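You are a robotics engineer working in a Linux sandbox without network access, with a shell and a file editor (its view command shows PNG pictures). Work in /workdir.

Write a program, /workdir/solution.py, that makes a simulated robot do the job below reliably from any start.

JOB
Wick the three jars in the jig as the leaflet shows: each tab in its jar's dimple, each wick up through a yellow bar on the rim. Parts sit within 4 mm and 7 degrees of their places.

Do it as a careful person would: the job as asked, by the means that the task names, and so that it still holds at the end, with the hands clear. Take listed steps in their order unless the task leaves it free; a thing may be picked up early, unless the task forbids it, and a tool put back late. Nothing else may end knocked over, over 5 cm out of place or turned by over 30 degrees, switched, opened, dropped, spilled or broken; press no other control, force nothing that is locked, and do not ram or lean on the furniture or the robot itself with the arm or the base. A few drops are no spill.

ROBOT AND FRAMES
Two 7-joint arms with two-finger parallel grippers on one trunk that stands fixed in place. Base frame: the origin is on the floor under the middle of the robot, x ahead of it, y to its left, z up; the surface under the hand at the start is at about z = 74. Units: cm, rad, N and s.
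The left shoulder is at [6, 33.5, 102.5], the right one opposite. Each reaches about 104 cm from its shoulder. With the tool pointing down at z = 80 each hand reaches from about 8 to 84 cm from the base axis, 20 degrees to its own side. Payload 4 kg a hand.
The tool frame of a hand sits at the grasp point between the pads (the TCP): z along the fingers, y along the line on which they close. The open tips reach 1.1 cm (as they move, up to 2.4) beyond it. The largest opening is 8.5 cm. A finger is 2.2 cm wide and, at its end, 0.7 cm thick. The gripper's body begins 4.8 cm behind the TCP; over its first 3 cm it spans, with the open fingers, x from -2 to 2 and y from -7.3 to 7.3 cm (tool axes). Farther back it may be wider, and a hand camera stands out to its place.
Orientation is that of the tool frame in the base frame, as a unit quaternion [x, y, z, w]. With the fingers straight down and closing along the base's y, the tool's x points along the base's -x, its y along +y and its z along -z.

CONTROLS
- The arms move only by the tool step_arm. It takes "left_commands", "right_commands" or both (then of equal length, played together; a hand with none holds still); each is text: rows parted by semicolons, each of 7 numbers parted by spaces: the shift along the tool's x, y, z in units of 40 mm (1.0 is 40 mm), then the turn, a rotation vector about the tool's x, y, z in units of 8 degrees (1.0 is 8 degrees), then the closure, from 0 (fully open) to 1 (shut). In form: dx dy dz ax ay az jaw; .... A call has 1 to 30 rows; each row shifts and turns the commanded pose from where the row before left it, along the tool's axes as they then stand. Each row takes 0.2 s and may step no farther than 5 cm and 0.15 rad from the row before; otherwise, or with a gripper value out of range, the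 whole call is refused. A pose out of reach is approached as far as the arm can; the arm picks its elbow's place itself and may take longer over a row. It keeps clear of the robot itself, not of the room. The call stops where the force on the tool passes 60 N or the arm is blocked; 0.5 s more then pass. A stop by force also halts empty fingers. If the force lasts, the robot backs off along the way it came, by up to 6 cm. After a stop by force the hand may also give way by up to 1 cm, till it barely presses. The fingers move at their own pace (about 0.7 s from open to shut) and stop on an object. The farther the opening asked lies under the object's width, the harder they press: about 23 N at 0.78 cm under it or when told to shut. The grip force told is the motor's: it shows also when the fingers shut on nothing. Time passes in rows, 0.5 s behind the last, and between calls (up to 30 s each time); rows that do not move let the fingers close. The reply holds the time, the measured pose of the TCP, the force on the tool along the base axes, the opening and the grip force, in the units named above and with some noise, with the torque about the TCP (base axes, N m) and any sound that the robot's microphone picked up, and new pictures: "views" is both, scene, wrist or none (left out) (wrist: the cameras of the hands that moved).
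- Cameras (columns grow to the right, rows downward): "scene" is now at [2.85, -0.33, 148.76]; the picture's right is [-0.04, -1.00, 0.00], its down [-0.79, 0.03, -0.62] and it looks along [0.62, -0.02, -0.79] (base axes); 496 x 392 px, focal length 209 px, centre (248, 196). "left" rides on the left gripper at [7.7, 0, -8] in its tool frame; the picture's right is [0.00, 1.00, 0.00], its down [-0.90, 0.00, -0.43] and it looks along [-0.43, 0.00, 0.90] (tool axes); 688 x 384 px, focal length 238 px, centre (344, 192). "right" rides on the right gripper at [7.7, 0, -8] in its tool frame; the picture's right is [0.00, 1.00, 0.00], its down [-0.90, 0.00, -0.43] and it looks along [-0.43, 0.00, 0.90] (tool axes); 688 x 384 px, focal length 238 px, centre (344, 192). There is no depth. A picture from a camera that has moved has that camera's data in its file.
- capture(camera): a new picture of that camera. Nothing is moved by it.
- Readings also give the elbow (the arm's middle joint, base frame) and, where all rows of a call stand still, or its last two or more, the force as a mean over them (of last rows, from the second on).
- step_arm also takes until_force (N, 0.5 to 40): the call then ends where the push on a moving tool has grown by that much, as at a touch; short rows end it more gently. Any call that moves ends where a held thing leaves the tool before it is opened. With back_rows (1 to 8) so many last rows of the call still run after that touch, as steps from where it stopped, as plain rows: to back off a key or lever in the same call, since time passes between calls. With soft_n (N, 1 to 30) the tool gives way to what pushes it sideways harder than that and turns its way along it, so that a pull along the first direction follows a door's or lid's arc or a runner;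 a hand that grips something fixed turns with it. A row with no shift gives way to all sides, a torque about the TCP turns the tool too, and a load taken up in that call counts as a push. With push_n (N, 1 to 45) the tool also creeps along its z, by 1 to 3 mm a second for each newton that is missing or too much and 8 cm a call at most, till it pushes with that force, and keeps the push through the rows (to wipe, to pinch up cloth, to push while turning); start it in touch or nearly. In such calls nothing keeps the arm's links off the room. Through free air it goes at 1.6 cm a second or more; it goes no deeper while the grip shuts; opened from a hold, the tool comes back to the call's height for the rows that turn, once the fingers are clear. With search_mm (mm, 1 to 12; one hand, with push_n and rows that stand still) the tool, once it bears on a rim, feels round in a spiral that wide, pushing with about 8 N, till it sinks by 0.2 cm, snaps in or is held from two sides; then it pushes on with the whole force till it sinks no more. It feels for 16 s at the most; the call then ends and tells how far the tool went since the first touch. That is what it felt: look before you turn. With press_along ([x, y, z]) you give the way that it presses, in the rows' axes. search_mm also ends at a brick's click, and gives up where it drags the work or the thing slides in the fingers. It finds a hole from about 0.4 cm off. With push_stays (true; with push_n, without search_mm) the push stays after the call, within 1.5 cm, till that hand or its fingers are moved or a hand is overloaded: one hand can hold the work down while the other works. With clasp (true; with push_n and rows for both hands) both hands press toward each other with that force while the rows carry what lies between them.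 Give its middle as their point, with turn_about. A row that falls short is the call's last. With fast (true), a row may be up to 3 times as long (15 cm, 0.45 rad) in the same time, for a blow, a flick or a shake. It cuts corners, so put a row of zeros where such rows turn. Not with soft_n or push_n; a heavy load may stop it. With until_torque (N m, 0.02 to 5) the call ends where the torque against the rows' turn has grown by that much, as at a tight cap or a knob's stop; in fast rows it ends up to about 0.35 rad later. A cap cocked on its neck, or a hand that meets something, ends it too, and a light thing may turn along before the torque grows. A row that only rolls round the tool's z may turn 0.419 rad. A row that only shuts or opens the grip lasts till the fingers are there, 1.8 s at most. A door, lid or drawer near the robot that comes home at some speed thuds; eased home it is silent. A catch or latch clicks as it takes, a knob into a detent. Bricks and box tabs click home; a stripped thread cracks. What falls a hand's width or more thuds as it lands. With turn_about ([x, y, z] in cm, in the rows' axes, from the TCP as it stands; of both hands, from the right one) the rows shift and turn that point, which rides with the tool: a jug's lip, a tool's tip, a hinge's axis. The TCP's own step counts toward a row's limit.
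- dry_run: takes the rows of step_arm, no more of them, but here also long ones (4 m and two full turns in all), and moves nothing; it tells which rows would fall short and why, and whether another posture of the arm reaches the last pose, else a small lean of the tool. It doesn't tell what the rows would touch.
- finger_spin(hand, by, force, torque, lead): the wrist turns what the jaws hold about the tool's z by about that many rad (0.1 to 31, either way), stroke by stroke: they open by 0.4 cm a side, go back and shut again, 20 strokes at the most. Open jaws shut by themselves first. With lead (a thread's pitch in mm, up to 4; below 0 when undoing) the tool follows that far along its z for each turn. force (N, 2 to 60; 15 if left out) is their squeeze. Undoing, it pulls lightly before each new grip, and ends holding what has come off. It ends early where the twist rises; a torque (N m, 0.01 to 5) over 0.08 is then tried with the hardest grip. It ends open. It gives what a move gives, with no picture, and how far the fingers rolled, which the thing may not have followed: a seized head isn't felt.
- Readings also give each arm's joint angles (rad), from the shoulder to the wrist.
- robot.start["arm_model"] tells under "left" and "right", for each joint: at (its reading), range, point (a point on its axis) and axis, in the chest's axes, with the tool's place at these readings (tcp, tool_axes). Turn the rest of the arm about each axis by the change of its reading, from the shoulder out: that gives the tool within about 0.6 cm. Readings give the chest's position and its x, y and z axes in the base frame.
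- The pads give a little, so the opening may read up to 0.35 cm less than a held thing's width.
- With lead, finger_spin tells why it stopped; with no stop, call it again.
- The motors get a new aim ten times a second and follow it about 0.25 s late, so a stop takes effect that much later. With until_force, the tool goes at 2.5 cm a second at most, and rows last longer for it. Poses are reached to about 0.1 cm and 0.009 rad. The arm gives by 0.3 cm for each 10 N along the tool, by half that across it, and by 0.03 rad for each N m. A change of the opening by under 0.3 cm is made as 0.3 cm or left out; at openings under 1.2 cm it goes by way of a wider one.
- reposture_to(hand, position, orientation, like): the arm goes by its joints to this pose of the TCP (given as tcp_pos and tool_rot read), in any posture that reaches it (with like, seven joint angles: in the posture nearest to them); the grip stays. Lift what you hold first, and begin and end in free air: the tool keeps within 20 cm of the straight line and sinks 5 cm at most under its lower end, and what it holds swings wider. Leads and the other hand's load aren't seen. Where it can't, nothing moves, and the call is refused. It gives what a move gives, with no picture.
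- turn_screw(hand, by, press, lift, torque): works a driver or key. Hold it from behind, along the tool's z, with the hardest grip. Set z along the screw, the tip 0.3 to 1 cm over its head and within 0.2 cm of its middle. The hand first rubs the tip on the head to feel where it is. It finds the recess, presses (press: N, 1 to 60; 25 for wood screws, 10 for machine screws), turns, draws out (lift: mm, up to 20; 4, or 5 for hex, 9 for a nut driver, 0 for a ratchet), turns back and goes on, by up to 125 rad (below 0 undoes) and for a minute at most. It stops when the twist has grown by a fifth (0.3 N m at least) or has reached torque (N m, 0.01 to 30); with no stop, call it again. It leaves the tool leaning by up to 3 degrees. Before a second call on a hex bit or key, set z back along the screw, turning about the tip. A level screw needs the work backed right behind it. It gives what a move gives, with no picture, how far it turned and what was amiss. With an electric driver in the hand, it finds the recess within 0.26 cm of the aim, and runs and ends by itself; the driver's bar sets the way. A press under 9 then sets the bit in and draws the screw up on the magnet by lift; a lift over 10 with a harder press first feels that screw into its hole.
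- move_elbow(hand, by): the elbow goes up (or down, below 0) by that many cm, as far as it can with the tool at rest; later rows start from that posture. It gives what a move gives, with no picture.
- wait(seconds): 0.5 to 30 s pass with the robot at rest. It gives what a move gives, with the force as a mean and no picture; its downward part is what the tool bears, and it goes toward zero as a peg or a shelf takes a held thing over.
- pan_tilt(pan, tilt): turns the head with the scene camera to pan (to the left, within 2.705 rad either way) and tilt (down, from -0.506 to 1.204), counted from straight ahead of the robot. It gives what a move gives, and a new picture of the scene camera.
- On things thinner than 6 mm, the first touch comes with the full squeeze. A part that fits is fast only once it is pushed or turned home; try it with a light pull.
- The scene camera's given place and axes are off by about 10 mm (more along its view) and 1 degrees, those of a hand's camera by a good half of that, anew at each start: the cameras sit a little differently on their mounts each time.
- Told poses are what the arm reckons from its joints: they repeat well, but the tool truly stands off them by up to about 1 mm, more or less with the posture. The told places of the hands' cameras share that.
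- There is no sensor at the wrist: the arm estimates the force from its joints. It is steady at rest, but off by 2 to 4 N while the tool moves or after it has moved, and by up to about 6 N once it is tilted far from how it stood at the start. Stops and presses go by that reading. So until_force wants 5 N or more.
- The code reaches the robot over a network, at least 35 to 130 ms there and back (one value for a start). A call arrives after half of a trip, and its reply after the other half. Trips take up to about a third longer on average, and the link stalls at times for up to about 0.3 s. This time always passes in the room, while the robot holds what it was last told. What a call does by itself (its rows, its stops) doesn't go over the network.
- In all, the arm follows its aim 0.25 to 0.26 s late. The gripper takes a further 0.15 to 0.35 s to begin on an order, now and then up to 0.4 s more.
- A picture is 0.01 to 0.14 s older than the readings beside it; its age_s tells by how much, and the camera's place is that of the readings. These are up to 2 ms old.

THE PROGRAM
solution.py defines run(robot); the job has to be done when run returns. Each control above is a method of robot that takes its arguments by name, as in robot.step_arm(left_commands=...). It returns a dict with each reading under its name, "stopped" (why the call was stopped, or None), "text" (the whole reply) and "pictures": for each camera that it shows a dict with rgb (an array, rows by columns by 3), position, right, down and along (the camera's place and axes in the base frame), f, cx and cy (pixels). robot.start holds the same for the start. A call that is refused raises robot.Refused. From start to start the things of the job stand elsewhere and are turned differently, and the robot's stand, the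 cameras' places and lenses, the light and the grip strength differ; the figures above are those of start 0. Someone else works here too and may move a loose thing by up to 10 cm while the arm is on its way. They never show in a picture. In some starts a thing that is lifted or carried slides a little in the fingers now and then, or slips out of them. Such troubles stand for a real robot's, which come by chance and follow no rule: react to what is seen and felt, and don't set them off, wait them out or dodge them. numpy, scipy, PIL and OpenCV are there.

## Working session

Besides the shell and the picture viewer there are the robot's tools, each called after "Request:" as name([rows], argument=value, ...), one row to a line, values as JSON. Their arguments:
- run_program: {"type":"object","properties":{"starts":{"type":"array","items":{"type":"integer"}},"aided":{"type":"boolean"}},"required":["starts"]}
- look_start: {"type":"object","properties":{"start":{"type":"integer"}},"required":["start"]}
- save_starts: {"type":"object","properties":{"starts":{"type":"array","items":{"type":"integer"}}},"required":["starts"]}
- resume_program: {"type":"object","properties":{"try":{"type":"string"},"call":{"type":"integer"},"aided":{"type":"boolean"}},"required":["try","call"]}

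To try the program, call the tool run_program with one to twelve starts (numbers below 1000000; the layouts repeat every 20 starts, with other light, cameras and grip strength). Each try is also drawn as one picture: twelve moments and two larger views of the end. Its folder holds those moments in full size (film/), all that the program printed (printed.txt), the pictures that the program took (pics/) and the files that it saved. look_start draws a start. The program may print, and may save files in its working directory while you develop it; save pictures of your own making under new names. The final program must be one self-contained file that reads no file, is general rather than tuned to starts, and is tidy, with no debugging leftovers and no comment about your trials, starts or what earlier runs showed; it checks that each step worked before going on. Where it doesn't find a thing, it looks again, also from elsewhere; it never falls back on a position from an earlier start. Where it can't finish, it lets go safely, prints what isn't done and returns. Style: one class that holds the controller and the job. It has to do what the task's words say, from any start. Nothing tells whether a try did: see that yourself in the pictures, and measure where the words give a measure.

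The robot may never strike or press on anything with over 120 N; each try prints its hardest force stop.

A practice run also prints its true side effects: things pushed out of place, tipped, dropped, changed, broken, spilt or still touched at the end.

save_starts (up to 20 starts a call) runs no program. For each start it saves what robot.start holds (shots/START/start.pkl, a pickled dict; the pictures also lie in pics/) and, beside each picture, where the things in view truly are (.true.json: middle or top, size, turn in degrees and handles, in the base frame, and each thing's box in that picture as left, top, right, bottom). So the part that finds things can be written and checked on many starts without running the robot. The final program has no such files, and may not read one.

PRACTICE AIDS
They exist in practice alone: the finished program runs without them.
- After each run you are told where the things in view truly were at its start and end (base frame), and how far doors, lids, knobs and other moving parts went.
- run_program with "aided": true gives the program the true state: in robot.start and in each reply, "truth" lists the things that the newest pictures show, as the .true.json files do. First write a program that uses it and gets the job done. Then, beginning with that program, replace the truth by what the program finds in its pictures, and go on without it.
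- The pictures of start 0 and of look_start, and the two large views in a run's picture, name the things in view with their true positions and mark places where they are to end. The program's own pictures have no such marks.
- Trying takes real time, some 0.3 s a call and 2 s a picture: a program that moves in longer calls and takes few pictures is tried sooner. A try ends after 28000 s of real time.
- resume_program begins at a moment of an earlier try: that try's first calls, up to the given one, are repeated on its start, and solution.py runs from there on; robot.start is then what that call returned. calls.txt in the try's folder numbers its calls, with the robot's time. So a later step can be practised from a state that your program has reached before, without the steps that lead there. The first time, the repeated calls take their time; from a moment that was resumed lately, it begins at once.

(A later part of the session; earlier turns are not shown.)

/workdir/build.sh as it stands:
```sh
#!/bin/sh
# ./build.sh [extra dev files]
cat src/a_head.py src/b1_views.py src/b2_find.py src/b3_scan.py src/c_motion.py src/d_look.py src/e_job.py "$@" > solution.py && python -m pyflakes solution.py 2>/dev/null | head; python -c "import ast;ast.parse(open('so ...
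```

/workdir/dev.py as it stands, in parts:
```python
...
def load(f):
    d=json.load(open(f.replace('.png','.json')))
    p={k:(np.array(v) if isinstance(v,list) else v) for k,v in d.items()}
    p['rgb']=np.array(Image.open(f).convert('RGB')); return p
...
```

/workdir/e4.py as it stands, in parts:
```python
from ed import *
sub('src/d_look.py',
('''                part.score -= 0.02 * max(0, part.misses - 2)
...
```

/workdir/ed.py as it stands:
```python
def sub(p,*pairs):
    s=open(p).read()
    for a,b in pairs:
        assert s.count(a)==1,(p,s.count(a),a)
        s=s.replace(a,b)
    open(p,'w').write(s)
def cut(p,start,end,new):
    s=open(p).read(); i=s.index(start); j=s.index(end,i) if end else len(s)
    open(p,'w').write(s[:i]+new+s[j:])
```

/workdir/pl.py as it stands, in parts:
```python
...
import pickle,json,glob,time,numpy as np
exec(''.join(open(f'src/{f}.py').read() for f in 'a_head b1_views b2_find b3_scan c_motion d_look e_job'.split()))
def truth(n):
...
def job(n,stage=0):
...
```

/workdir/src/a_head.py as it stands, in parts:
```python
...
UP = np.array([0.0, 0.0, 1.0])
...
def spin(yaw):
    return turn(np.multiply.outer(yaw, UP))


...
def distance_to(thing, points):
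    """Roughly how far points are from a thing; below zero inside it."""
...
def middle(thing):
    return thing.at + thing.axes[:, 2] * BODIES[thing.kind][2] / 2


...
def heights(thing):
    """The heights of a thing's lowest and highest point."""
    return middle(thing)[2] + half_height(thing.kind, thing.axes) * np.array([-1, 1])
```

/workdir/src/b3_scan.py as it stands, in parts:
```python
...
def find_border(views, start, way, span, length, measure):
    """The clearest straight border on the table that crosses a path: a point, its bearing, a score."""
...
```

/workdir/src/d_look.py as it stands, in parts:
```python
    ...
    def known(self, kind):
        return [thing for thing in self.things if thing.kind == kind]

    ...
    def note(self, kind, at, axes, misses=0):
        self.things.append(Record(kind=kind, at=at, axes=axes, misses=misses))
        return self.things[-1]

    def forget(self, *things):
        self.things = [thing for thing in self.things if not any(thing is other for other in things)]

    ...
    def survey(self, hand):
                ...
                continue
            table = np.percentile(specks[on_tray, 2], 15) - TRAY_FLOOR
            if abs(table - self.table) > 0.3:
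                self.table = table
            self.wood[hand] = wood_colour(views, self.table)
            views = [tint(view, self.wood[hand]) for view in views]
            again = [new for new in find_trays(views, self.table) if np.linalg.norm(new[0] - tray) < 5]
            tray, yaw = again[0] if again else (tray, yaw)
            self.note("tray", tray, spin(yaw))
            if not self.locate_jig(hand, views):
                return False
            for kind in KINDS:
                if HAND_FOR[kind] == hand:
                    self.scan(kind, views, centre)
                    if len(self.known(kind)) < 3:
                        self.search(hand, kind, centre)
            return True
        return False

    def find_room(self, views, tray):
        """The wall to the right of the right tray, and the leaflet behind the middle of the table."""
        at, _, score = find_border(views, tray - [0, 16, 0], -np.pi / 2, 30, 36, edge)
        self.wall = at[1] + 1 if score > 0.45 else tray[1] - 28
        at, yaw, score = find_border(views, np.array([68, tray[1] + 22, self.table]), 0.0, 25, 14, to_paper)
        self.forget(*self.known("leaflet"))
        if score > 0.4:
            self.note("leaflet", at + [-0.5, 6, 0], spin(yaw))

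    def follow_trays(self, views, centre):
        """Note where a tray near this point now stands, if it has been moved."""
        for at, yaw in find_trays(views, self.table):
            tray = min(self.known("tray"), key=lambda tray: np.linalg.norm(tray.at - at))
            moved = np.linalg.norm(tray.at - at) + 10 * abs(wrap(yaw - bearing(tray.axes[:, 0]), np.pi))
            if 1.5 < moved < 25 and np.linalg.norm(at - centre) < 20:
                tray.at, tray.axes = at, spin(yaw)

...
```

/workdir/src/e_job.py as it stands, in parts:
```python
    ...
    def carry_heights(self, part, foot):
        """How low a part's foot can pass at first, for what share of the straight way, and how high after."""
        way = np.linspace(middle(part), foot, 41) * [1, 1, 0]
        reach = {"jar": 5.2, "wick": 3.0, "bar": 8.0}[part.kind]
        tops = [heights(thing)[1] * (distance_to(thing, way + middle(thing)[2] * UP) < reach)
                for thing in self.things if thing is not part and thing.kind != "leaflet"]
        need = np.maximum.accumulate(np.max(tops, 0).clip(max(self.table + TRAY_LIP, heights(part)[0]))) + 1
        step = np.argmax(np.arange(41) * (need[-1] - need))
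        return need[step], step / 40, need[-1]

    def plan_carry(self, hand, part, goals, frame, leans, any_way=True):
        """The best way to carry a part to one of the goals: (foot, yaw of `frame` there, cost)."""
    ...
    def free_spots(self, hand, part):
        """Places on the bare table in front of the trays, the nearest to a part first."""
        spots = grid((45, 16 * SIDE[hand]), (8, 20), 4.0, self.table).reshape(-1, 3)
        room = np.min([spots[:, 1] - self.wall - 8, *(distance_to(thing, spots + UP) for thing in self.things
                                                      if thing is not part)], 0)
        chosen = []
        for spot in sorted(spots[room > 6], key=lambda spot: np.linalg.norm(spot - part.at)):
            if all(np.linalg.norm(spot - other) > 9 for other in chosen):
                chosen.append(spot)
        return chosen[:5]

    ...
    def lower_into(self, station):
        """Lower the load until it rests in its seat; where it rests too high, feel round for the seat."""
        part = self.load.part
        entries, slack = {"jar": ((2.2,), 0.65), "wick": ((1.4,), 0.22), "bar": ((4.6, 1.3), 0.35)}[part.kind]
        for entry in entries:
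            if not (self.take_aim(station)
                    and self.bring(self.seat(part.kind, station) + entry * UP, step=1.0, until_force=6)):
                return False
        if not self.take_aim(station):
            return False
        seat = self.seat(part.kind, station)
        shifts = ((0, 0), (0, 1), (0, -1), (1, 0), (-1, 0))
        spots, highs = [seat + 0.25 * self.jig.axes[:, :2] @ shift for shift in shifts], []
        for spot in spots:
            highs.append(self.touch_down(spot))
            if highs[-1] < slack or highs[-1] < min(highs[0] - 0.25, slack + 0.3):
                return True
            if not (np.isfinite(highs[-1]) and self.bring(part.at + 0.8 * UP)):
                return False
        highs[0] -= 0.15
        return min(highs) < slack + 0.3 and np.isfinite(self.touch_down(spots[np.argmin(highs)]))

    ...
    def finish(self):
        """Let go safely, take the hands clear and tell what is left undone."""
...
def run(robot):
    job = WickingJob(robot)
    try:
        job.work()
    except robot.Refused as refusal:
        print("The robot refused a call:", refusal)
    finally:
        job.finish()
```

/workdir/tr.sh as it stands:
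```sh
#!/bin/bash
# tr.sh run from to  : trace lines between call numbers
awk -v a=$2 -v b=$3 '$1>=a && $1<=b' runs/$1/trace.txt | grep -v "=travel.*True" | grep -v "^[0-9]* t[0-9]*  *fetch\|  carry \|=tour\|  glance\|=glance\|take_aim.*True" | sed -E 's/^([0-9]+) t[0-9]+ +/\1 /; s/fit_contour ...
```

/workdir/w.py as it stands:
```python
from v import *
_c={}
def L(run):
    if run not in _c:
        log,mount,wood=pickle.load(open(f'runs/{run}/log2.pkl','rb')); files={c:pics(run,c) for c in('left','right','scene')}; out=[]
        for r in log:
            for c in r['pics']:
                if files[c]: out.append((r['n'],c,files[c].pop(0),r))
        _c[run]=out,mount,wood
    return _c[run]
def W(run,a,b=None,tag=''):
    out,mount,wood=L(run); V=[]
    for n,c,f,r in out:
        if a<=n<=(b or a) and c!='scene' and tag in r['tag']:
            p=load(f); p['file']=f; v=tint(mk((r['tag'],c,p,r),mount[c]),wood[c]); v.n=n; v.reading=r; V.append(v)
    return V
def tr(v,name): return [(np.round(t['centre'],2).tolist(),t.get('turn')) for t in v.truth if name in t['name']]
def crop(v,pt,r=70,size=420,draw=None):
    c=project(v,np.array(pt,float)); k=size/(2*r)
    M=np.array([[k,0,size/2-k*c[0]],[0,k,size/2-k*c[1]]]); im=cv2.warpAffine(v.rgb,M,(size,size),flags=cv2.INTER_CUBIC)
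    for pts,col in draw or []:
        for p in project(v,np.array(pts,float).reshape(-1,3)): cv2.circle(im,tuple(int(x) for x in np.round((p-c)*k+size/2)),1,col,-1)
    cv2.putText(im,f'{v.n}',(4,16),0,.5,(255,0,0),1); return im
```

```bash
cd /workdir && python - <<'E'
from ed import *
sub('src/e_job.py',('''        """How low a part's foot can pass at first, for what share of the straight way, and how high after."""
        way = np.linspace(middle(part), foot, 41) * [1, 1, 0]
        reach = {"jar": 5.2, "wick": 3.0, "bar": 8.0}[part.kind]
        tops = [heights(thing)[1] * (distance_to(thing, way + middle(thing)[2] * UP) < reach)
                for thing in self.things if thing is not part and thing.kind != "leaflet"]
''','''        """How low a part's foot can pass at first, for what share of the straight way, and how high after.

        Wicks and bars, which may sink unseen between the pads, keep well above jars and wicks.
        """
        way = np.linspace(middle(part), foot, 41) * [1, 1, 0]
        reach, spare = {"jar": (5.2, 0.0), "wick": (3.0, 1.2), "bar": (8.0, 0.6)}[part.kind]
        tops = [(heights(thing)[1] + spare * (thing.kind in ("jar", "wick")))
                * (distance_to(thing, way + middle(thing)[2] * UP) < reach)
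                for thing in self.things if thing is not part and thing.kind != "leaflet"]
'''),
('''        highs[0] -= 0.15
        return min(highs)''','''        self.load.sag = float(np.clip(min(highs), 0.0, 1.5))
        highs[0] -= 0.15
        return min(highs)'''))
E
./build.sh src/z_log.py; ./tr.sh 025_start137 38 52 150; python t31.py 2>&1 | tail -5; cat t31.py | head -20
```

```text
1803 solution.py
39 =fc ([63.41 14.27 74.00] <t0.0y29.6> 0.61)
39 =inspect True
39 tackle jar slot-1
39 =plan_seating left jar[59.62 39.05 74.40]t0y0 slot-1 plan(w5.6 A60 l25 B30 l25 to[56.02 10.06 75.20] c0.0/0.5)
41 =fc ([59.23 39.34 74.40] 0.39)
41 !=fetch False
41 search left jar [59.62 39.05 77.30]
41 tour left [59.62 39.05 74.00]
49 !REFUSED reposture_to it found no way there; nothing moved
49 !=travel left R False
51 scan jar #4 [59.62 39.05 74.00]
51 =find_upright ([68.76 44.48 74.40] 0.71) ([60.34 50.50 74.40] 0.71) ([56.64 38.78 74.40] 0.68) ([68.74 49.72 74.40] 0.39) ([69.45 35.85 74.40] 0.39
51 =note jar jar[68.76 44.48 74.40]t0y0
51 =note jar jar[60.34 50.50 74.40]t0y0
51 =note jar jar[56.64 38.78 74.40]t0y0
51 =carry False
51 =tackle False
51 inspect left
51 tour left [63.41 14.27 74.00] #3
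# relative pose of the held thing at successive looks
import pickle,numpy as np,sys,glob
from scipy.spatial.transform import Rotation as R
K={'jar':'candle jar','wick':'tabbed wick','bar':'centring bar'}
for run in sorted(sum((glob.glob(f'runs/{a}') for a in sys.argv[1:]),[])):
    log=pickle.load(open(f'{run}/log2.pkl','rb'))[0]; rows=[]; cur=None
    for r in log:
        h=[c for c in r['pics'] if c!='scene']
        if len(h)!=1 or not r.get('truth'): continue
        h=h[0]; p=np.array(r[h+'_tcp_pos']); g=r[h+'_finger_gap']; A=R.from_quat(r[h+'_tool_rot']).as_matrix()
        T=[t for t in r['truth'] if t['name'] in K.values()]
        if not T: continue
        if r['tag'].endswith('fetch'):
            t=min(T,key=lambda t:np.linalg.norm(t['centre']-p)); cur=dict(name=t['name'],rel=A.T@(t['centre']-p),tilt=t['tilt'],t=r['time'],out=[],n=r['n']); 
            if rows and not rows[-1]['out']: rows.pop()
            rows.append(cur)
        elif cur and r[h+'_grasp_force']>10:
            T=[t for t in T if t['name']==cur['name']]
            if not T: continue
            t=min(T,key=lambda t:np.linalg.norm(A.T@(t['centre']-p)-cur['rel'])); d=A@(A.T@(t['centre']-p)-cur['rel'])
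```

```bash
cd /workdir && for r in runs/02[345]_*; do echo -n "${r#runs/} "; grep "=find_border" $r/trace.txt | sed 's/.*=find_border//' | tr '\n' ' '; grep "=calibrate" $r/trace.txt | sed 's/.* A / /' | tr '\n' ' '; echo; done
```

```text
023_start120  ([62.88 -64.62 74.00] -1.57 0.72)  ([80.75 -10.12 74.00] -0.00 0.81)  0.14)  0.15) 
023_start121  ([62.75 -68.20 74.00] -1.56 0.67)  ([80.90 -14.75 74.00] 0.02 0.76)  0.15)  0.12) 
023_start122  ([62.62 -64.92 74.00] -1.56 0.71)  ([80.45 -10.12 74.00] 0.02 0.80)  0.11)  0.08) 
023_start123  ([62.90 -58.25 74.00] -1.57 0.67)  ([80.00 -3.90 74.00] -0.11 0.81)  0.16)  0.13) 
024_start124  ([58.00 -58.35 74.00] -1.58 0.72)  ([75.95 -4.75 74.00] 0.02 0.81)  0.13)  0.15) 
024_start125  ([67.25 -60.45 74.00] -1.57 0.66)  ([72.35 -5.50 74.00] -0.05 0.21)  0.11)  0.13) 
024_start126  ([57.12 -59.25 74.00] -1.56 0.71)  ([74.45 -4.75 74.00] -0.10 0.80)  0.15)  0.09) 
024_start127  ([64.05 -55.14 74.00] -1.57 0.68)  ([81.50 -0.64 74.00] 0.02 0.77)  0.19)  0.09) 
024_start128  ([63.25 -54.60 74.00] -1.58 0.70)  ([80.60 -0.25 74.00] -0.13 0.79)  0.15)  0.13) 
024_start129  ([62.88 -54.65 74.00] -1.60 0.69)  ([81.35 0.00 74.00] -0.00 0.79)  0.13)  0.09) 
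024_start130  ([67.50 -60.55 74.00] -1.57 0.67)  ([78.80 -5.00 74.00] 0.01 0.16)  0.18)  0.10) 
024_start131  ([62.50 -52.73 74.00] -1.55 0.64)  ([79.25 0.88 74.00] 0.01 0.79)  0.15)  0.11) 
025_start130  ([67.50 -60.55 74.00] -1.57 0.67)  ([82.55 -5.00 74.00] 0.11 0.16)  0.17)  0.09) 
025_start132  ([62.25 -62.70 74.00] -1.56 0.71)  ([78.20 -9.25 74.00] -0.13 0.79)  0.09)  0.12) 
025_start133  ([62.88 -54.90 74.00] -1.58 0.66)  ([80.60 -0.25 74.00] -0.00 0.77)  0.13)  0.11) 
025_start134  ([63.88 -64.45 74.00] -1.58 0.70)  ([81.65 -9.50 74.00] -0.16 0.80)  0.17)  0.10) 
025_start135  ([57.21 -59.62 74.00] -1.60 0.68)  ([75.05 -6.17 74.00] -0.04 0.80)  0.15)  0.09) 
025_start136  ([58.38 -58.12 74.00] -1.57 0.70)  ([76.85 -4.38 74.00] 0.02 0.80)  0.16)  0.10) 
025_start137  ([62.56 -49.15 74.00] -1.57 0.71)  ([80.15 5.80 74.00] -0.01 0.79)  0.14)  0.18) 
025_start138  ([67.75 -59.45 74.00] -1.57 0.66)  ([78.50 -5.25 74.00] 0.07 0.19)  0.19)  0.09) 
025_start139  ([62.62 -65.55 74.00] -1.57 0.71)  ([80.30 -10.75 74.00] -0.05 0.81)  0.11)  0.16) 
```

```bash
cd /workdir && python - <<'E'
from w import *
import glob,w
for r in sorted(glob.glob('runs/02[345]_*')):
    run=r[5:]; V=W(run,1,22,'survey/tour'); V=[v for v in V if v.reading['pics'].get('right')][:6]
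    tray=np.array([t for v in V for t in v.truth if t['name']=='wick tray'][0]['centre']); tray[2]=74
    a=find_border(V,tray-[0,16,0],-np.pi/2,30,36,edge); b=find_border(V,np.array([68,tray[1]+22,74.]),0.,25,14,to_paper)
    lf=[t for n,c,f,rr in w.L(run)[0] for t in rr['truth'] if 'leaflet' in t['name']]
    print(run,len(V),np.round([a[0][1],a[2]],2),np.round([*b[0][:2],b[1],b[2]],2),lf and (lf[0]['centre'],lf[0]['yaw'])); w._c.clear()
E
```

```text
023_start120 6 [-64.35   0.72] [ 80.45 -10.    -0.     0.81] ([89.8, -2.0, 87.3], -90.0)
023_start121 6 [-69.35   0.67] [ 8.135e+01 -1.500e+01  1.000e-02  7.500e-01] ([90.7, -7.4, 87.3], -89.0)
023_start122 6 [-64.35   0.72] [ 81.2  -10.    -0.     0.78] ([90.2, -2.1, 87.3], -89.0)
023_start123 6 [-59.35   0.67] [80.   -4.4  -0.11  0.79] ([90.1, 1.8, 87.3], -96.0)
024_start124 6 [-59.5    0.72] [ 7.625e+01 -5.000e+00  2.000e-02  8.000e-01] ([85.5, -2.2, 87.3], -89.0)
024_start125 6 [-59.5    0.68] [ 8.54e+01 -5.00e+00 -5.00e-02  7.90e-01] ([95.2, 4.4, 87.3], -93.0)
024_start126 6 [-59.5   0.7] [75.05 -5.   -0.1   0.78] ([85.1, 1.6, 87.3], -95.0)
024_start127 6 [-54.55   0.68] [ 8.105e+01 -2.000e-01  1.000e-02  7.600e-01] ([90.1, 10.6, 87.3], -89.0)
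024_start128 6 [-54.35   0.68] [80.3   0.   -0.13  0.78] ([90.5, 5.7, 87.3], -98.0)
024_start129 6 [-54.65   0.7 ] [81.05  0.   -0.    0.78] ([90.4, 9.6, 87.3], -90.0)
024_start130 6 [-59.2    0.67] [86.9  -5.    0.1   0.75] ([95.2, 6.1, 87.3], -84.0)
024_start131 6 [-54.35   0.64] [8.015e+01 0.000e+00 1.000e-02 7.800e-01] ([89.8, 8.0, 87.3], -90.0)
025_start130 6 [-59.2    0.67] [86.9  -5.    0.11  0.75] ([95.2, 6.1, 87.3], -84.0)
025_start132 6 [-64.5    0.72] [ 78.95 -10.    -0.13   0.79] ([89.9, 1.5, 87.3], -97.0)
025_start133 6 [-54.2    0.66] [ 8.03e+01  0.00e+00 -1.00e-02  7.10e-01] ([89.8, 8.0, 87.3], -90.0)
025_start134 6 [-64.2   0.7] [ 80.15 -10.    -0.15   0.79] ([90.0, -7.5, 87.3], -98.0)
025_start135 6 [-59.6    0.69] [ 7.52e+01 -5.40e+00 -2.00e-02  7.90e-01] ([85.0, 3.9, 87.3], -92.0)
025_start136 6 [-59.35   0.71] [ 7.655e+01 -5.000e+00  2.000e-02  7.700e-01] ([85.5, 3.7, 87.3], -88.0)
025_start137 6 [-49.45   0.7 ] [ 8.045e+01  5.500e+00 -1.000e-02  7.800e-01] ([89.9, 16.7, 87.3], -91.0)
025_start138 6 [-59.35   0.64] [ 8.585e+01 -5.000e+00  6.000e-02  7.500e-01] ([94.8, 3.6, 87.3], -86.0)
025_start139 6 [-64.35   0.72] [ 8.045e+01 -1.000e+01 -6.000e-02  8.000e-01] ([90.2, -2.6, 87.3], -93.0)
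```

```bash
cd /workdir && python - <<'E'
from ed import *
cut('src/d_look.py','    def find_room(self, views, tray):','    def follow_trays(','''    def find_room(self, views, tray):
        """The wall to the right of the right tray, and the leaflet behind the middle of the table.

        As long as no wall is seen, the arm is given no more room than it needs for that tray.
        """
        at, _, score = find_border(views, tray - [0, 16, 0], -np.pi / 2, 30, 36, edge)
        self.right_limit = at[1] + 1 if score > 0.45 else min(self.right_limit, tray[1] - 28)
        at, yaw, score = find_border(views, np.array([68, tray[1] + 22, self.table]), 0.0, 25, 14, to_paper)
        if score > 0.4:
            self.forget(*self.known("leaflet"))
            self.note("leaflet", at + [-0.5, 6, 0], spin(yaw))

''')
sub('src/d_look.py',('''            self.note("tray", tray, spin(yaw))
''','''            self.note("tray", tray, spin(yaw))
            if hand == "right":
                self.find_room(views, tray)
'''))
for f in ('c_motion','d_look','e_job'):
    p=f'src/{f}.py'; s=open(p).read().replace('self.wall','self.right_limit'); open(p,'w').write(s)
sub('src/e_job.py',('''    except robot.Refused as refusal:
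        print("The robot refused a call:", refusal)
    finally:
        job.finish()''','''    except Exception as error:
        print("The job was cut short:", repr(error))
    job.finish()'''),
('''        room = np.min([spots[:, 1] - self.right_limit - 8, *(distance_to(thing, spots + UP) for thing in self.things
                                                      if thing is not part)], 0)
''','''        room = np.min([spots[:, 1] - self.right_limit - 8,
                       *(distance_to(thing, spots + UP) for thing in self.things if thing is not part)], 0)
'''))
E
sed -i 's/\.wall\b/.right_limit/g' pl.py t40.py 2>/dev/null; grep -n "right_limit" src/*.py; awk 'length>110{print FILENAME":"FNR": "length}' src/[a-e]*.py; cat src/z_drop.py
```

```text
src/c_motion.py:16:        self.right_limit = -47.0
src/c_motion.py:69:                       (links[..., 1].min(1) - 8 - self.right_limit) / 5,
src/c_motion.py:113:        least = np.minimum(above, hull[..., 1] - self.right_limit - 1).min(1)
src/d_look.py:106:        self.right_limit = at[1] + 1 if score > 0.45 else min(self.right_limit, tray[1] - 28)
src/e_job.py:127:        room = np.min([spots[:, 1] - self.right_limit - 8,

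# ---- development only: open the fingers in mid-carry to exercise the recoveries
S=Record(left=None,rng=None,count=dict.fromkeys(KINDS,0),due=None,tilt=0)
TILTS=[0]
_carry=WickingJob.carry
def carry(s,hand,part,plan,station=None):
    if S.rng is None:
        S.rng=np.random.default_rng(int(s.robot.start['pictures']['scene']['rgb'].sum())); S.due={k:S.rng.integers(3) for k in KINDS}
    if station:
        if S.count[part.kind]==S.due[part.kind]:
            P=np.array([p for p,_ in plan.poses[1:6]]); S.left=np.linalg.norm(np.diff(P,axis=0),axis=1).sum()*S.rng.uniform(.3,1.0); S.tilt=S.rng.choice(TILTS)
        S.count[part.kind]+=1
    try: return _carry(s,hand,part,plan,station)
    finally: S.left=None
WickingJob.carry=carry
_send=WickingJob.send
def send(s,hand,rows,**k):
    if S.left is None or not s.load: return _send(s,hand,rows,**k)
    d=np.cumsum([np.linalg.norm(a) for a,_ in rows])
    if d[-1]<S.left: S.left-=d[-1]; return _send(s,hand,rows,**k)
    i=max(0,int(np.argmax(d>=S.left))-1); S.left=None; rows=rows[:i+3]; n=0
    if S.tilt:
        n=int(abs(S.tilt)/7.5); rows=rows[:i+1]+[(np.zeros(3),np.array([0,np.sign(S.tilt)*7.5*DEG,0]))]*n+[(np.zeros(3),np.zeros(3))]*4; i+=n+1
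    J=[float(np.clip(1-g/FULL_GAP,0,1)) for g in(s.gap[hand],s.load.width+1.1)]
    s.reading=s.robot.step_arm(**{hand+'_commands':'; '.join(' '.join(f'{v:.5f}' for v in(*a/4,*b/(8*DEG),J[n>=i])) for n,(a,b) in enumerate(rows))})
    say('!DROP',s.load.part.kind,fmt(s.pose(hand)[0]),S.tilt); s.aim[hand]=s.pose(hand); s.robot.wait(seconds=1); s.move(hand,s.aim[hand][0]+3*UP); s.set_gap(hand,s.gap[hand])
    return 'dropped'
WickingJob.send=send
```

```bash
cd /workdir && ./build.sh src/z_log.py src/z_drop.py
```

```text
1835 solution.py
```

Request:
run_program(starts=[144,145,152,159], aided=true)

```text
start 144: the program ran to its end; ended at 731 s after 432 calls; force stops 0; side effects: none; picture: runs/026_start144/film.png
truly, at the start (base frame, cm): jar jig middle [54.8, 11.4, 75.3], turned 8.0 degrees; candle jar middle [54.2, 26.6, 77.3], turned -86.0 degrees; tabbed wick middle [63.3, -20.0, 78.7], turned -90.0 degrees; centring bar middle [53.8, -20.5, 75.1], turned -5.0 degrees; candle jar middle [50.4, 37.3, 77.3], turned 140.0 degrees; tabbed wick middle [63.3, -27.0, 78.7], turned -90.0 degrees; centring bar middle [51.6, -26.5, 75.1], turned 151.0 degrees; candle jar middle [63.1, 32.7, 77.3], turned -86.0 degrees; tabbed wick middle [63.3, -34.0, 78.7], turned -90.0 degrees; centring bar middle [53.8, -33.5, 75.1], turned 7.0 degrees; wick tray middle [57.8, -27.0, 74.6], turned -90.0 degrees; jar tray middle [58.0, 32.9, 74.6], turned -86.0 degrees
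truly, at the end (base frame, cm): jar jig middle [54.8, 11.4, 75.3], turned 8.0 degrees; candle jar middle [46.4, 10.3, 78.1], turned -108.0 degrees; tabbed wick middle [46.3, 10.2, 80.1], turned -52.0 degrees; centring bar middle [46.3, 10.2, 81.3], turned 98.0 degrees; candle jar middle [63.2, 12.6, 78.1], turned 27.0 degrees; tabbed wick middle [63.2, 12.6, 80.1], turned -52.0 degrees; centring bar middle [63.2, 12.5, 81.3], turned -82.0 degrees; candle jar middle [54.8, 11.5, 78.1], turned -108.0 degrees; tabbed wick middle [54.9, 11.4, 80.1], turned -26.0 degrees; centring bar middle [54.8, 11.4, 81.3], turned 98.0 degrees; wick tray middle [57.8, -27.0, 74.6], turned -90.0 degrees; jar tray middle [58.0, 32.9, 74.6], turned -86.0 degrees
132 t227 DROP jar [59.78 19.23 82.39] 0
151 t263 SEEN jar [59.43 19 76.90] t0 true [59.5, 19.4, 78.0] 19
256 t431 DROP wick [55.13 3.35 92.05] 0
345 t589 DROP bar [59.79 1.78 79.90] 0

start 145: the program ran to its end; ended at 1211 s after 592 calls; force stops 0; side effects: none; picture: runs/026_start145/film.png
truly, at the start (base frame, cm): jar jig middle [59.0, 4.3, 75.3], turned -177.0 degrees; candle jar middle [52.0, 31.8, 76.9], turned 149.0 degrees; tabbed wick middle [73.3, -20.0, 78.7], turned -90.0 degrees; centring bar middle [62.1, -17.5, 75.1], turned 153.0 degrees; candle jar middle [64.8, 29.8, 77.3], turned 77.0 degrees; tabbed wick middle [73.3, -27.0, 78.7], turned -90.0 degrees; centring bar middle [63.8, -27.0, 75.1], turned 3.0 degrees; candle jar middle [74.1, 30.1, 77.3], turned -89.0 degrees; tabbed wick middle [73.3, -34.0, 78.7], turned -90.0 degrees; centring bar middle [53.9, -27.3, 74.7], turned -132.0 degrees; wick tray middle [67.8, -27.0, 74.6], turned -90.0 degrees; jar tray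 middle [69.1, 30.5, 74.6], turned -89.0 degrees
truly, at the end (base frame, cm): jar jig middle [59.0, 4.3, 75.3], turned -177.0 degrees; candle jar middle [50.5, 4.0, 78.1], turned 118.0 degrees; tabbed wick middle [65.2, -1.2, 74.6], turned -96.0 degrees; centring bar middle [50.4, 3.9, 81.3], turned 93.0 degrees; candle jar middle [59.0, 4.3, 78.1], turned 52.0 degrees; tabbed wick middle [68.7, 6.3, 80.1], turned 26.0 degrees; centring bar middle [67.2, 4.5, 79.4], turned 80.0 degrees; candle jar middle [67.5, 4.8, 78.1], turned -117.0 degrees; tabbed wick middle [50.4, 4.0, 80.1], turned -47.0 degrees; centring bar middle [52.4, -27.0, 74.7], turned -81.0 degrees; wick tray middle [62.3, -14.7, 74.6], turned -81.0 degrees; jar tray middle [69.1, 30.5, 74.6], turned -89.0 degrees
61 t128 DROP jar [50.97 10.94 82.41] 0
208 t337 STOP step_arm stopped in row 3 (hand): the held thing left the tool; the
262 t430 put_down
289 t487 =fetch False
456 t868 SEEN wick [52.34 -19.12 75.17] t89 true [65.2, -1.2, 74.6] 96
463 t894 =wick_is_seated slot-1 False
477 t926 =wick_is_seated slot-1 False
486 t943 =fetch False
505 t995 =wick_is_seated slot-1 False
552 t1070 DROP bar [67.25 4.59 88.02] 0
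Not done: the bar at the far pocket.
Not done: the wick at the middle pocket.
Not done: the bar at the middle pocket.

start 152: the program ran to its end; ended at 808 s after 459 calls; force stops 0; side effects: none; picture: runs/026_start152/film.png
truly, at the start (base frame, cm): jar jig middle [56.7, -6.0, 75.3], turned -32.0 degrees; candle jar middle [55.8, 28.0, 77.3], turned 149.0 degrees; tabbed wick middle [68.3, -25.0, 78.7], turned -90.0 degrees; centring bar middle [58.8, -25.5, 75.1], turned -5.0 degrees; candle jar middle [60.3, 36.2, 77.3], turned -96.0 degrees; tabbed wick middle [68.3, -32.0, 78.7], turned -90.0 degrees; centring bar middle [48.7, -31.5, 74.7], turned 65.0 degrees; candle jar middle [68.2, 29.3, 77.3], turned -96.0 degrees; tabbed wick middle [68.3, -39.0, 78.7], turned -90.0 degrees; centring bar middle [55.9, -33.0, 75.1], turned 93.0 degrees; wick tray middle [62.8, -32.0, 74.6], turned -90.0 degrees; jar tray middle [63.2, 30.3, 74.6], turned -96.0 degrees
truly, at the end (base frame, cm): jar jig middle [56.7, -6.0, 75.3], turned -32.0 degrees; candle jar middle [63.9, -10.4, 78.1], turned 88.0 degrees; tabbed wick middle [48.0, -4.9, 77.1], turned -102.0 degrees; centring bar middle [56.7, -6.0, 81.3], turned 58.0 degrees; candle jar middle [49.4, -1.5, 78.1], turned -157.0 degrees; tabbed wick middle [56.7, -6.0, 80.1], turned -62.0 degrees; centring bar middle [48.7, -31.5, 74.7], turned 65.0 degrees; candle jar middle [56.8, -6.0, 78.1], turned -166.0 degrees; centring bar middle [63.8, -10.5, 81.3], turned 58.0 degrees; wick tray middle [62.8, -32.0, 74.6], turned -90.0 degrees; jar tray middle [63.2, 30.3, 74.6], turned -96.0 degrees
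104 t187 DROP jar [62.36 11.57 81.16] 0
134 t240 =fetch False
252 t410 DROP wick [48.24 -0.88 92.10] 0
370 t649 DROP bar [57.24 -12.64 88] 0
Not done: the wick at the near pocket.
Not done: the bar at the near pocket.

start 159: the program ran to its end; ended at 1025 s after 583 calls; force stops 0; side effects: none; picture: runs/026_start159/film.png
truly, at the start (base frame, cm): jar jig middle [55.6, -9.4, 75.3], turned 0.0 degrees; candle jar middle [58.6, 23.1, 77.3], turned 34.0 degrees; tabbed wick middle [68.3, -25.0, 78.7], turned -90.0 degrees; centring bar middle [59.0, -21.4, 75.1], turned -1.0 degrees; candle jar middle [56.1, 35.9, 77.3], turned 94.0 degrees; tabbed wick middle [68.3, -32.0, 78.7], turned -90.0 degrees; centring bar middle [56.6, -31.6, 75.1], turned -84.0 degrees; candle jar middle [69.5, 31.0, 77.3], turned -79.0 degrees; tabbed wick middle [68.3, -39.0, 78.7], turned -90.0 degrees; centring bar middle [56.3, -39.4, 75.1], turned 15.0 degrees; wick tray middle [62.8, -32.0, 74.6], turned -90.0 degrees; jar tray middle [64.5, 30.5, 74.6], turned -79.0 degrees
truly, at the end (base frame, cm): jar jig middle [55.6, -9.4, 75.3], turned 0.0 degrees; candle jar middle [47.2, -9.4, 78.1], turned -5.0 degrees; tabbed wick middle [55.7, -9.3, 80.1], turned -60.0 degrees; centring bar middle [64.2, -9.4, 81.3], turned 90.0 degrees; candle jar middle [64.1, -9.3, 78.1], turned 34.0 degrees; tabbed wick middle [64.1, -9.4, 80.1], turned -21.0 degrees; centring bar middle [47.0, -9.4, 81.3], turned -89.0 degrees; candle jar middle [55.7, -9.3, 78.1], turned -140.0 degrees; tabbed wick middle [47.1, -9.4, 80.1], turned -29.0 degrees; centring bar middle [55.6, -9.3, 81.3], turned 91.0 degrees; wick tray middle [62.8, -32.1, 74.6], turned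 -89.0 degrees; jar tray middle [64.5, 30.5, 74.6], turned -79.0 degrees
57 t129 DROP jar [53.47 8.37 81.09] 0
235 t365 DROP wick [45.92 -9.45 92.04] 0
315 t511 righting wick[50.87 -15.47 75.16]t97y82 plan(w0.3 A-98 l-42 B-60 l55 to[45 -24 74]
316 t511 REFUSED reposture_to it found no way there; nothing moved
316 t511 =travel plan(w0.3 A-98 l-42 B-60 l55 to[45 -24 74]
316 t511 =fetch False
335 t555 =wick_is_seated slot-1 False
342 t565 righting wick[50.87 -15.47 75.10]t96y82 plan(w0.3 A-98 l-41 B-60 l55 to[45 -24 74]
377 t651 =wick_is_seated slot-1 False
423 t722 DROP bar [47.48 -9.37 88] 0
451 t803 righting bar[47.97 -9.81 81]t0y79 plan(w7.4 A-11 l25 B0 l25 to[49 4 74]
485 t879 =wick_is_seated slot-1 False
```

```bash
cd /workdir; python ok.py '026_*'; ./tr.sh 026_start145 196 470 150 | grep -v "travel\|=fc\|tour\|_is_seated.*True\|bring\|hangs_true\|take_aim" | head -120
```

```text
026_start144 jar xy0.10 z0.0 t0 | wick xy0.10 z0.0 t0 | bar xy0.08 z0.0 t0 y0 | 
026_start145 jar xy0.15 z0.0 t0 | wick xy9.00 z9.0 t99 | bar xy9.00 z9.0 t99 y99 | wick tray 203..213 by [-3.9  9.   6. ]; wick tray 237..243 by [-1.6  3.3  3. ]
026_start152 jar xy0.10 z0.0 t0 | wick xy9.00 z9.0 t99 | bar xy9.00 z9.0 t99 y99 | 
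026_start159 jar xy0.14 z0.0 t0 | wick xy0.14 z0.0 t1 | bar xy0.10 z0.0 t0 y1 | 
196 =inspect True
196 tackle wick slot-1
196 =plan_seating right wick[73.32 -19.94 74.40]t0y0 slot-1 plan(w0.3 A-30 l25 B3 l25 to[50.56 3.94 75.80] c0.0/0.7)
205 =fetch True
208 !STOP step_arm stopped in row 3 (right hand): the held thing left the tool; the commanded pose 
208 put_down
210 search right wick [57.92 -3.85 86.50]
223 scan wick #5 [57.92 -3.85 74.00]
223 =find_upright ([69.38 -17.45 74.40] 0.85) ([60.18 -10.45 74.40] 0.37) ([51.65 6.53 76.60] 0.36) ([61.89 -4.82 74.00] 0.36) ([56.87 -8.88 74.40] 0.
223 =note wick wick[69.38 -17.45 74.40]t0y0
223 =carry False
223 =tackle False
223 inspect right
230 =inspect True
230 tackle wick slot-1
230 =plan_seating right wick[69.38 -17.45 74.40]t0y0 slot-1 plan(w0.3 A-30 l25 B3 l25 to[50.58 3.92 75.80] c0.0/0.7)
239 =fetch True
244 lower_into slot-1
249 =touch_down 1.25
252 =touch_down 1.40
255 =touch_down 1.25
258 =touch_down 1.28
261 =touch_down 1.35
262 =lower_into False
262 !put_down
268 search right wick [44.93 -8.09 79.53]
280 scan wick #5 [44.93 -8.09 74.00]
280 =find_upright ([44.67 -8.07 74.00] 0.70) ([62.90 -1.32 74.00] 0.34) ([58.40 -6.76 74.40] 0.32) ([47.71 4.20 76.60] 0.30) ([60.61 2.14 76.60] 0.30)
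280 =note wick wick[44.67 -8.07 74.00]t0y0
280 =carry False
280 =tackle False
280 inspect right
287 =inspect True
287 tackle wick slot-1
287 =plan_seating right wick[73.34 -26.94 74.40]t0y0 slot-1 plan(w0.3 A-30 l25 B3 l25 to[50.45 3.95 75.80] c0.0/0.8)
289 !=fetch False
289 search right wick [73.34 -26.94 78.70]
301 scan wick #5 [73.34 -26.94 74.00]
301 =find_upright ([68.89 -20.70 74.40] 0.78) ([55.21 -15.62 74.40] 0.34) ([59.05 -27.63 74.40] 0.32) ([59.55 -14.91 74.40] 0.31) ([71.30 -25.38 74.40
301 =note wick wick[68.89 -20.70 74.40]t0y0
301 =find_fallen_wicks ([84.94 -15.11 74.59] <t28.3y-3.9> 0.50) ([86.39 -13.42 83.18] <t143.2y-131.5> 0.47) ([84.53 -15.98 75.25] <t97.1y-95.7> 0.47) 
313 scan wick #5 [66.00 -36.00 74.00]
313 =find_upright ([68.90 -20.70 74.40] 0.77) ([51.41 -23.73 74.00] 0.30) ([57.57 -27.41 74.40] 0.30) ([53.90 -28.40 74.40] 0.30) ([60.97 -26.93 74.40
313 =find_fallen_wicks ([68.91 -20.61 74.30] <t1.3y-95.8> 0.77) ([68.97 -20.77 74.68] <t30.2y-113.4> 0.44) ([54.62 -28.39 80.43] <t151.7y-32.3> 0.38) 
325 scan wick #5 [66.00 -12.00 74.00]
325 =find_upright ([68.87 -20.70 74.40] 0.83) ([65.42 3.94 76.60] 0.36) ([61.44 5.08 76.60] 0.34) ([57.23 3.17 76.60] 0.32) ([58.80 -15.18 74.40] 0.31
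325 =note wick wick[68.87 -20.70 74.40]t0y0
325 =find_fallen_wicks ([68.92 -20.74 74.48] <t0.6y131.4> 0.83) ([60.78 5.33 76.09] <t27.6y-78.0> 0.48) ([61.00 4.95 77.23] <t29.7y-82.5> 0.46) ([67.2
337 scan wick #5 [44.00 -36.00 74.00]
337 =find_upright ([29.02 -26.75 74.00] 0.33) ([54.60 -28.23 74.40] 0.29) ([57.09 -27.73 74.40] 0.28) ([52.14 -23.57 74.00] 0.25) ([53.20 -30.03 74.00
337 =find_fallen_wicks ([53.56 -26.55 75.42] <t91.9y-81.1> 0.46) ([53.31 -21.25 82.78] <t134.3y-136.2> 0.42) ([55.63 -28.17 73.32] <t26.3y179.6> 0.37)
349 scan wick #5 [44.00 -12.00 74.00]
349 =find_upright ([44.67 -8.08 74.00] 0.72) ([61.85 -1.34 74.00] 0.36) ([47.81 4.28 76.60] 0.36) ([58.43 -6.80 74.40] 0.35) ([61.71 -14.98 74.40] 0.3
349 =note wick wick[44.67 -8.08 74.00]t0y0
349 =find_fallen_wicks ([44.67 -8.10 74.13] <t0.0y-109.6> 0.72) ([62.02 -1.29 74.63] <t31.0y-143.0> 0.48) ([56.39 -5.46 72.87] <t25.5y-152.5> 0.42) ([
361 scan wick #5 [66.00 14.00 74.00]
361 =find_upright ([65.22 4.55 76.60] 0.35) ([63.54 19.12 74.40] 0.34) ([51.60 2.14 76.00] 0.32) ([70.60 -2.59 74.40] 0.32) ([61.25 3.48 76.60] 0.31)
361 =find_fallen_wicks ([60.80 -2.66 73.67] <t30.0y77.3> 0.45) ([50.40 5.12 72.45] <t33.8y-8.8> 0.41) ([61.79 6.73 80.93] <t154.7y80.4> 0.39) ([55.37 
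373 scan wick #5 [44.00 14.00 74.00]
373 =find_upright ([48.52 5.18 76.60] 0.31) ([60.10 6.90 76.60] 0.31) ([52.12 6.26 76.60] 0.29) ([28.90 6.57 74.00] 0.29) ([50.42 6.75 76.60] 0.27)
373 =find_fallen_wicks ([50.49 -3.68 76.13] <t104.4y-179.9> 0.57) ([58.51 21.63 75.59] <t91.2y-89.9> 0.53) ([52.53 -4.55 73.55] <t28.7y142.6> 0.51) ([
373 =carry False
373 =tackle False
373 inspect right
380 =inspect True
380 tackle wick slot-1
380 =plan_seating right wick[68.87 -20.70 74.40]t0y0 slot-1 plan(w0.3 A-30 l25 B3 l25 to[50.43 3.95 75.80] c0.0/0.7)
389 =fetch True
394 lower_into slot-1
399 =touch_down -0.02
399 =lower_into True
406 =carry True
406 =tackle True
406 tackle wick slot1
406 =plan_seating right wick[44.67 -8.08 74.00]t0y0 slot1 plan(w0.3 A-60 l25 B3 l25 to[67.52 4.72 75.80] c0.3/1.3)
415 =fetch True
420 lower_into slot1
425 =touch_down -0.01
425 =lower_into True
432 =carry True
432 =tackle True
432 tackle wick slot0
432 search right wick [52.98 -11.67 75.80]
444 scan wick #5 [52.98 -11.67 74.00]
444 =find_upright ([50.38 3.85 76.00] 0.62) ([67.60 4.73 76.00] 0.59) ([58.14 -6.83 74.40] 0.37) ([56.58 -17.41 74.40] 0.33) ([61.54 -14.85 74.40] 0.3
444 =find_fallen_wicks ([50.34 3.97 75.78] <t1.1y-77.1> 0.63) ([68.00 5.14 76.53] <t6.7y-134.5> 0.61) ([67.12 -0.85 73.87] <t74.5y-173.5> 0.48) ([65.5
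456 scan wick #5 [44.00 -12.00 74.00]
456 =find_upright ([50.35 3.93 76.00] 0.59) ([61.83 -1.33 74.00] 0.35) ([58.35 -6.86 74.40] 0.35) ([47.83 4.24 76.60] 0.34) ([61.69 -14.96 74.40] 0.33
456 =find_fallen_wicks ([53.07 -23.35 75.09] <t88.9y99.8> 0.63) ([50.43 3.88 76.23] <t0.8y164.9> 0.60) ([61.91 -1.13 74.23] <t29.6y-138.6> 0.44) ([56.
456 !SEEN wick [52.34 -19.12 75.17] t89 true [65.2, -1.2, 74.6] 96
456 =note wick wick[53.07 -23.35 75.09]t89y100
456 =plan_seating right wick[53.07 -23.35 75.09]t89y100 slot0 None
456 =plan_righting right wick[53.07 -23.35 75.09]t89y100 None
456 =plan_shifting right wick[53.07 -23.35 75.09]t89y100 None
456 =plan_nudging right wick[53.07 -23.35 75.09]t89y100 None
456 =tackle False
456 inspect right
463 !=wick_is_seated slot-1 False
470 =inspect True
470 tackle wick slot0
470 =plan_seating right wick[53.07 -23.35 75.09]t89y100 slot0 None
470 =plan_righting right wick[53.07 -23.35 75.09]t89y100 None
470 =plan_shifting right wick[53.07 -23.35 75.09]t89y100 None
470 =plan_nudging right wick[53.07 -23.35 75.09]t89y100 None
470 =tackle False
470 inspect right
```

View /workdir/runs/026_start145/film.png

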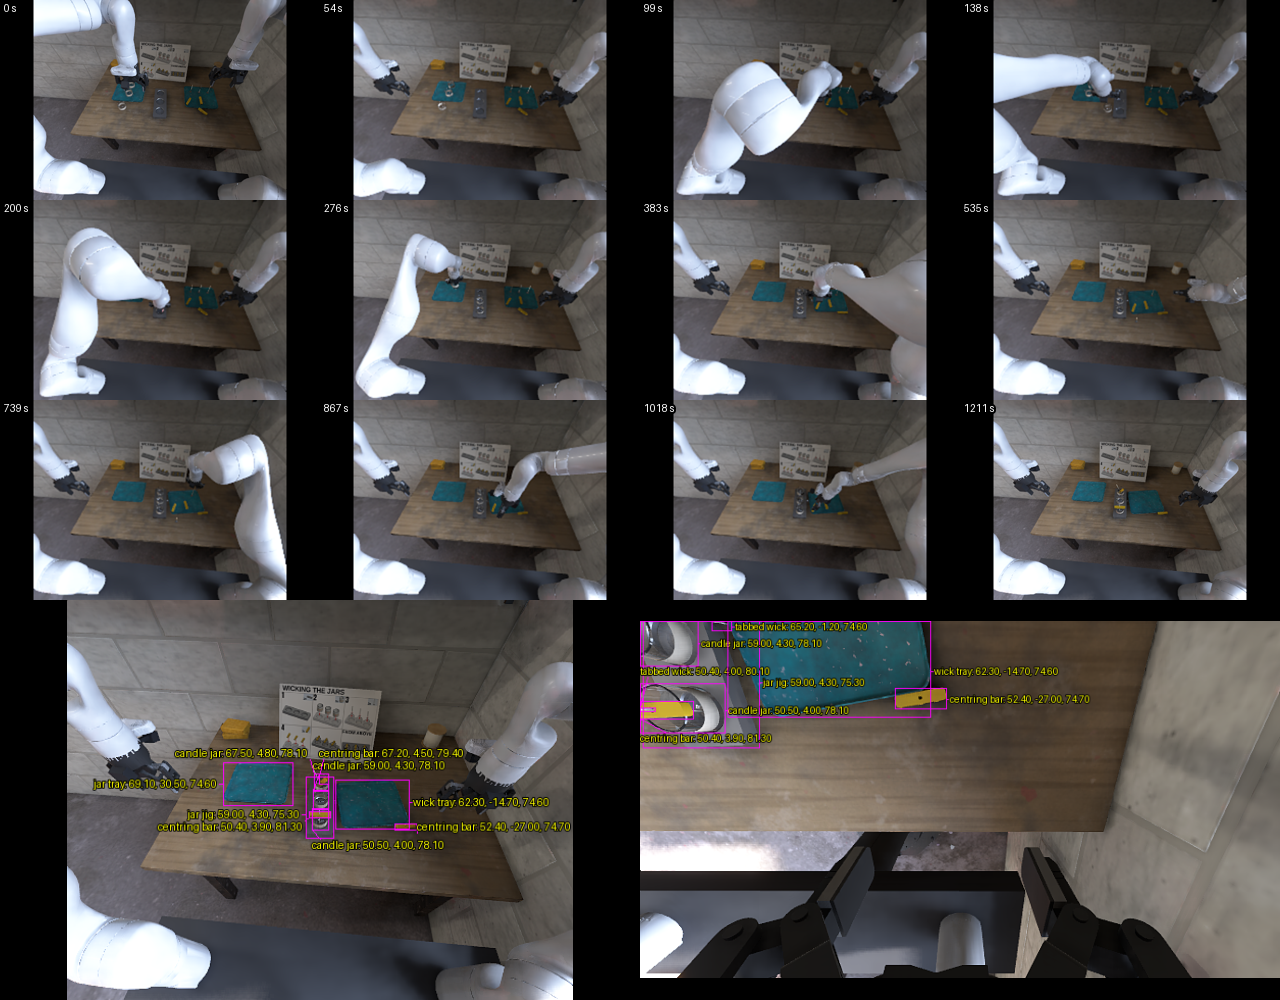

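```bash
cd /workdir; ./tr.sh 026_start145 545 600 210 | grep -v "travel\|=fc\|tour\|_is_seated.*True\|bring\|hangs_true\|take_aim" | head -30; echo; ./tr.sh 026_start152 250 300 210 | grep -v "travel\|=fc\|tour\|_is_seated.*True\|bring\|hangs_true\|take_aim" | head -30
```

```text
545 =fit_bar ([58.31 -15.30 74.40] <t0.0y12.7> 0.99)
545 =fit_bar ([58.31 -15.30 74.40] <t0.0y12.7> 0.99)
545 =fit_bar ([58.14 -14.48 75.20] <t90.0y12.7> 0.63)
545 =fit_bar ([58.26 -15.15 75.90] <t180.0y12.6> 0.75)
545 =fit_bar ([58.51 -16.02 75.20] <t90.0y12.6> 0.63)
545 =fit_bar ([58.13 -14.47 74.88] <t60.0y12.8> 0.87)
545 =fit_bar ([58.45 -15.87 74.88] <t60.0y12.7> 0.63)
547 =fetch True
551 =fit_bar ([62.50 -6.32 86.01] <t0.0y48.8> 0.95)
552 !DROP bar [67.25 4.59 88.02] 0
555 put_down
557 search right bar [67.42 4.59 89.76]
570 scan bar #4 [67.42 4.59 74.00]
570 =find_bars ([50.36 4.01 80.51] <t0.0y92.8> 0.94) ([67.90 4.29 79.41] <t86.9y-100.5> 0.72) ([50.95 6.78 81.90] <t98.8y-37.0> 0.34)
570 =note bar bar[67.90 4.29 79.41]t87y-100
570 =carry False
570 =tackle False
570 inspect right
577 =fit_bar ([50.41 3.97 80.49] <t0.1y92.7> 1.00)
577 =inspect True
577 tackle bar slot1
577 =plan_righting right bar[67.90 4.29 79.41]t87y-100 None
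577 =plan_righting right bar[41.53 -8.53 77.52]t87y-130 None
577 =plan_righting right bar[37.53 3.47 77.52]t87y-130 None
577 =plan_righting right bar[45.53 -20.53 77.52]t87y-130 None
577 =plan_righting right bar[45.53 -32.53 77.52]t87y-130 None
577 =plan_righting right bar[40.47 -7.47 77.52]t87y50 None
577 =plan_righting right bar[36.47 4.53 77.52]t87y50 None
577 =plan_righting right bar[44.47 -19.47 77.52]t87y50 None
577 =plan_righting right bar[44.47 -31.47 77.52]t87y50 None

252 !DROP wick [48.24 -0.88 92.10] 0
255 put_down
257 search right wick [49.20 -1.47 90.55]
273 scan wick #5 [49.20 -1.47 74.00]
273 =find_upright ([46.63 -3.51 76.60] 0.26) ([47.77 0.56 76.60] 0.26) ([54.61 -7.35 76.60] 0.26) ([54.15 -4.78 76.60] 0.25) ([51.61 -2.14 76.60] 0.25)
273 =find_fallen_wicks ([49.82 -5.09 80.59] <t131.2y-6.7> 0.48) ([46.20 -4.93 73.99] <t24.1y0.8> 0.40) ([63.26 -10.40 81.25] <t146.0y142.2> 0.31) ([61.34 -8.22 82.17] <t138.0y166.4> 0.31) ([63.72 -7.82 84.21] <
285 scan wick #5 [44.00 -12.00 74.00]
285 =find_upright ([62.10 -26.45 74.40] 0.30) ([54.33 -4.47 76.60] 0.26) ([56.59 -8.38 76.60] 0.25) ([51.98 -20.80 74.40] 0.25) ([46.59 -1.10 76.60] 0.25)
285 =find_fallen_wicks ([52.26 -5.71 77.42] <t94.9y-10.0> 0.72) ([52.19 -23.24 75.30] <t90.4y90.1> 0.45) ([60.41 -27.50 72.50] <t37.5y134.3> 0.42) ([54.49 -20.04 75.42] <t91.9y180.0> 0.32) ([46.75 -0.97 75.78] 
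285 =note wick wick[52.26 -5.71 77.42]t95y-10
285 =carry False
285 =tackle False
285 inspect right
292 =inspect True
292 tackle wick slot-1
292 =plan_righting right wick[52.26 -5.71 77.42]t95y-10 None
292 =plan_shifting right wick[52.26 -5.71 77.42]t95y-10 None
292 =plan_nudging right wick[52.26 -5.71 77.42]t95y-10 None
292 =tackle False
292 inspect right
299 =inspect True
299 tackle wick slot-1
299 =plan_righting right wick[52.26 -5.71 77.42]t95y-10 None
299 =plan_shifting right wick[52.26 -5.71 77.42]t95y-10 None
299 =plan_nudging right wick[52.26 -5.71 77.42]t95y-10 None
299 =tackle False
299 inspect right
```

```bash
cd /workdir && python - <<'E'
from w import *
ims=[]
for run,a,b,pt in (('026_start145',556,570,(67.5,4.8,80)),('026_start152',256,270,(48,-4.9,77)),('026_start145',313,325,(65,-1.2,74.6))):
    V=W(run,a,b,'tour')[:4]; ims.append(np.hstack([crop(v,pt,70,330) for v in V]))
    print([(t['name'],t['centre'],t['tilt']) for t in V[0].truth if np.linalg.norm(np.array(t['centre'])-pt)<4])
cv2.imwrite('m.png',np.vstack(ims)[...,::-1])
E
```

```text
[('tabbed wick', [68.7, 6.3, 80.1], 27), ('centring bar', [67.2, 4.5, 79.4], 85), ('candle jar', [67.5, 4.8, 78.1], 0)]
[('tabbed wick', [48.0, -4.9, 77.1], 96), ('candle jar', [49.4, -1.5, 78.1], 0)]
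[('tabbed wick', [65.2, -1.2, 74.6], 96)]
```

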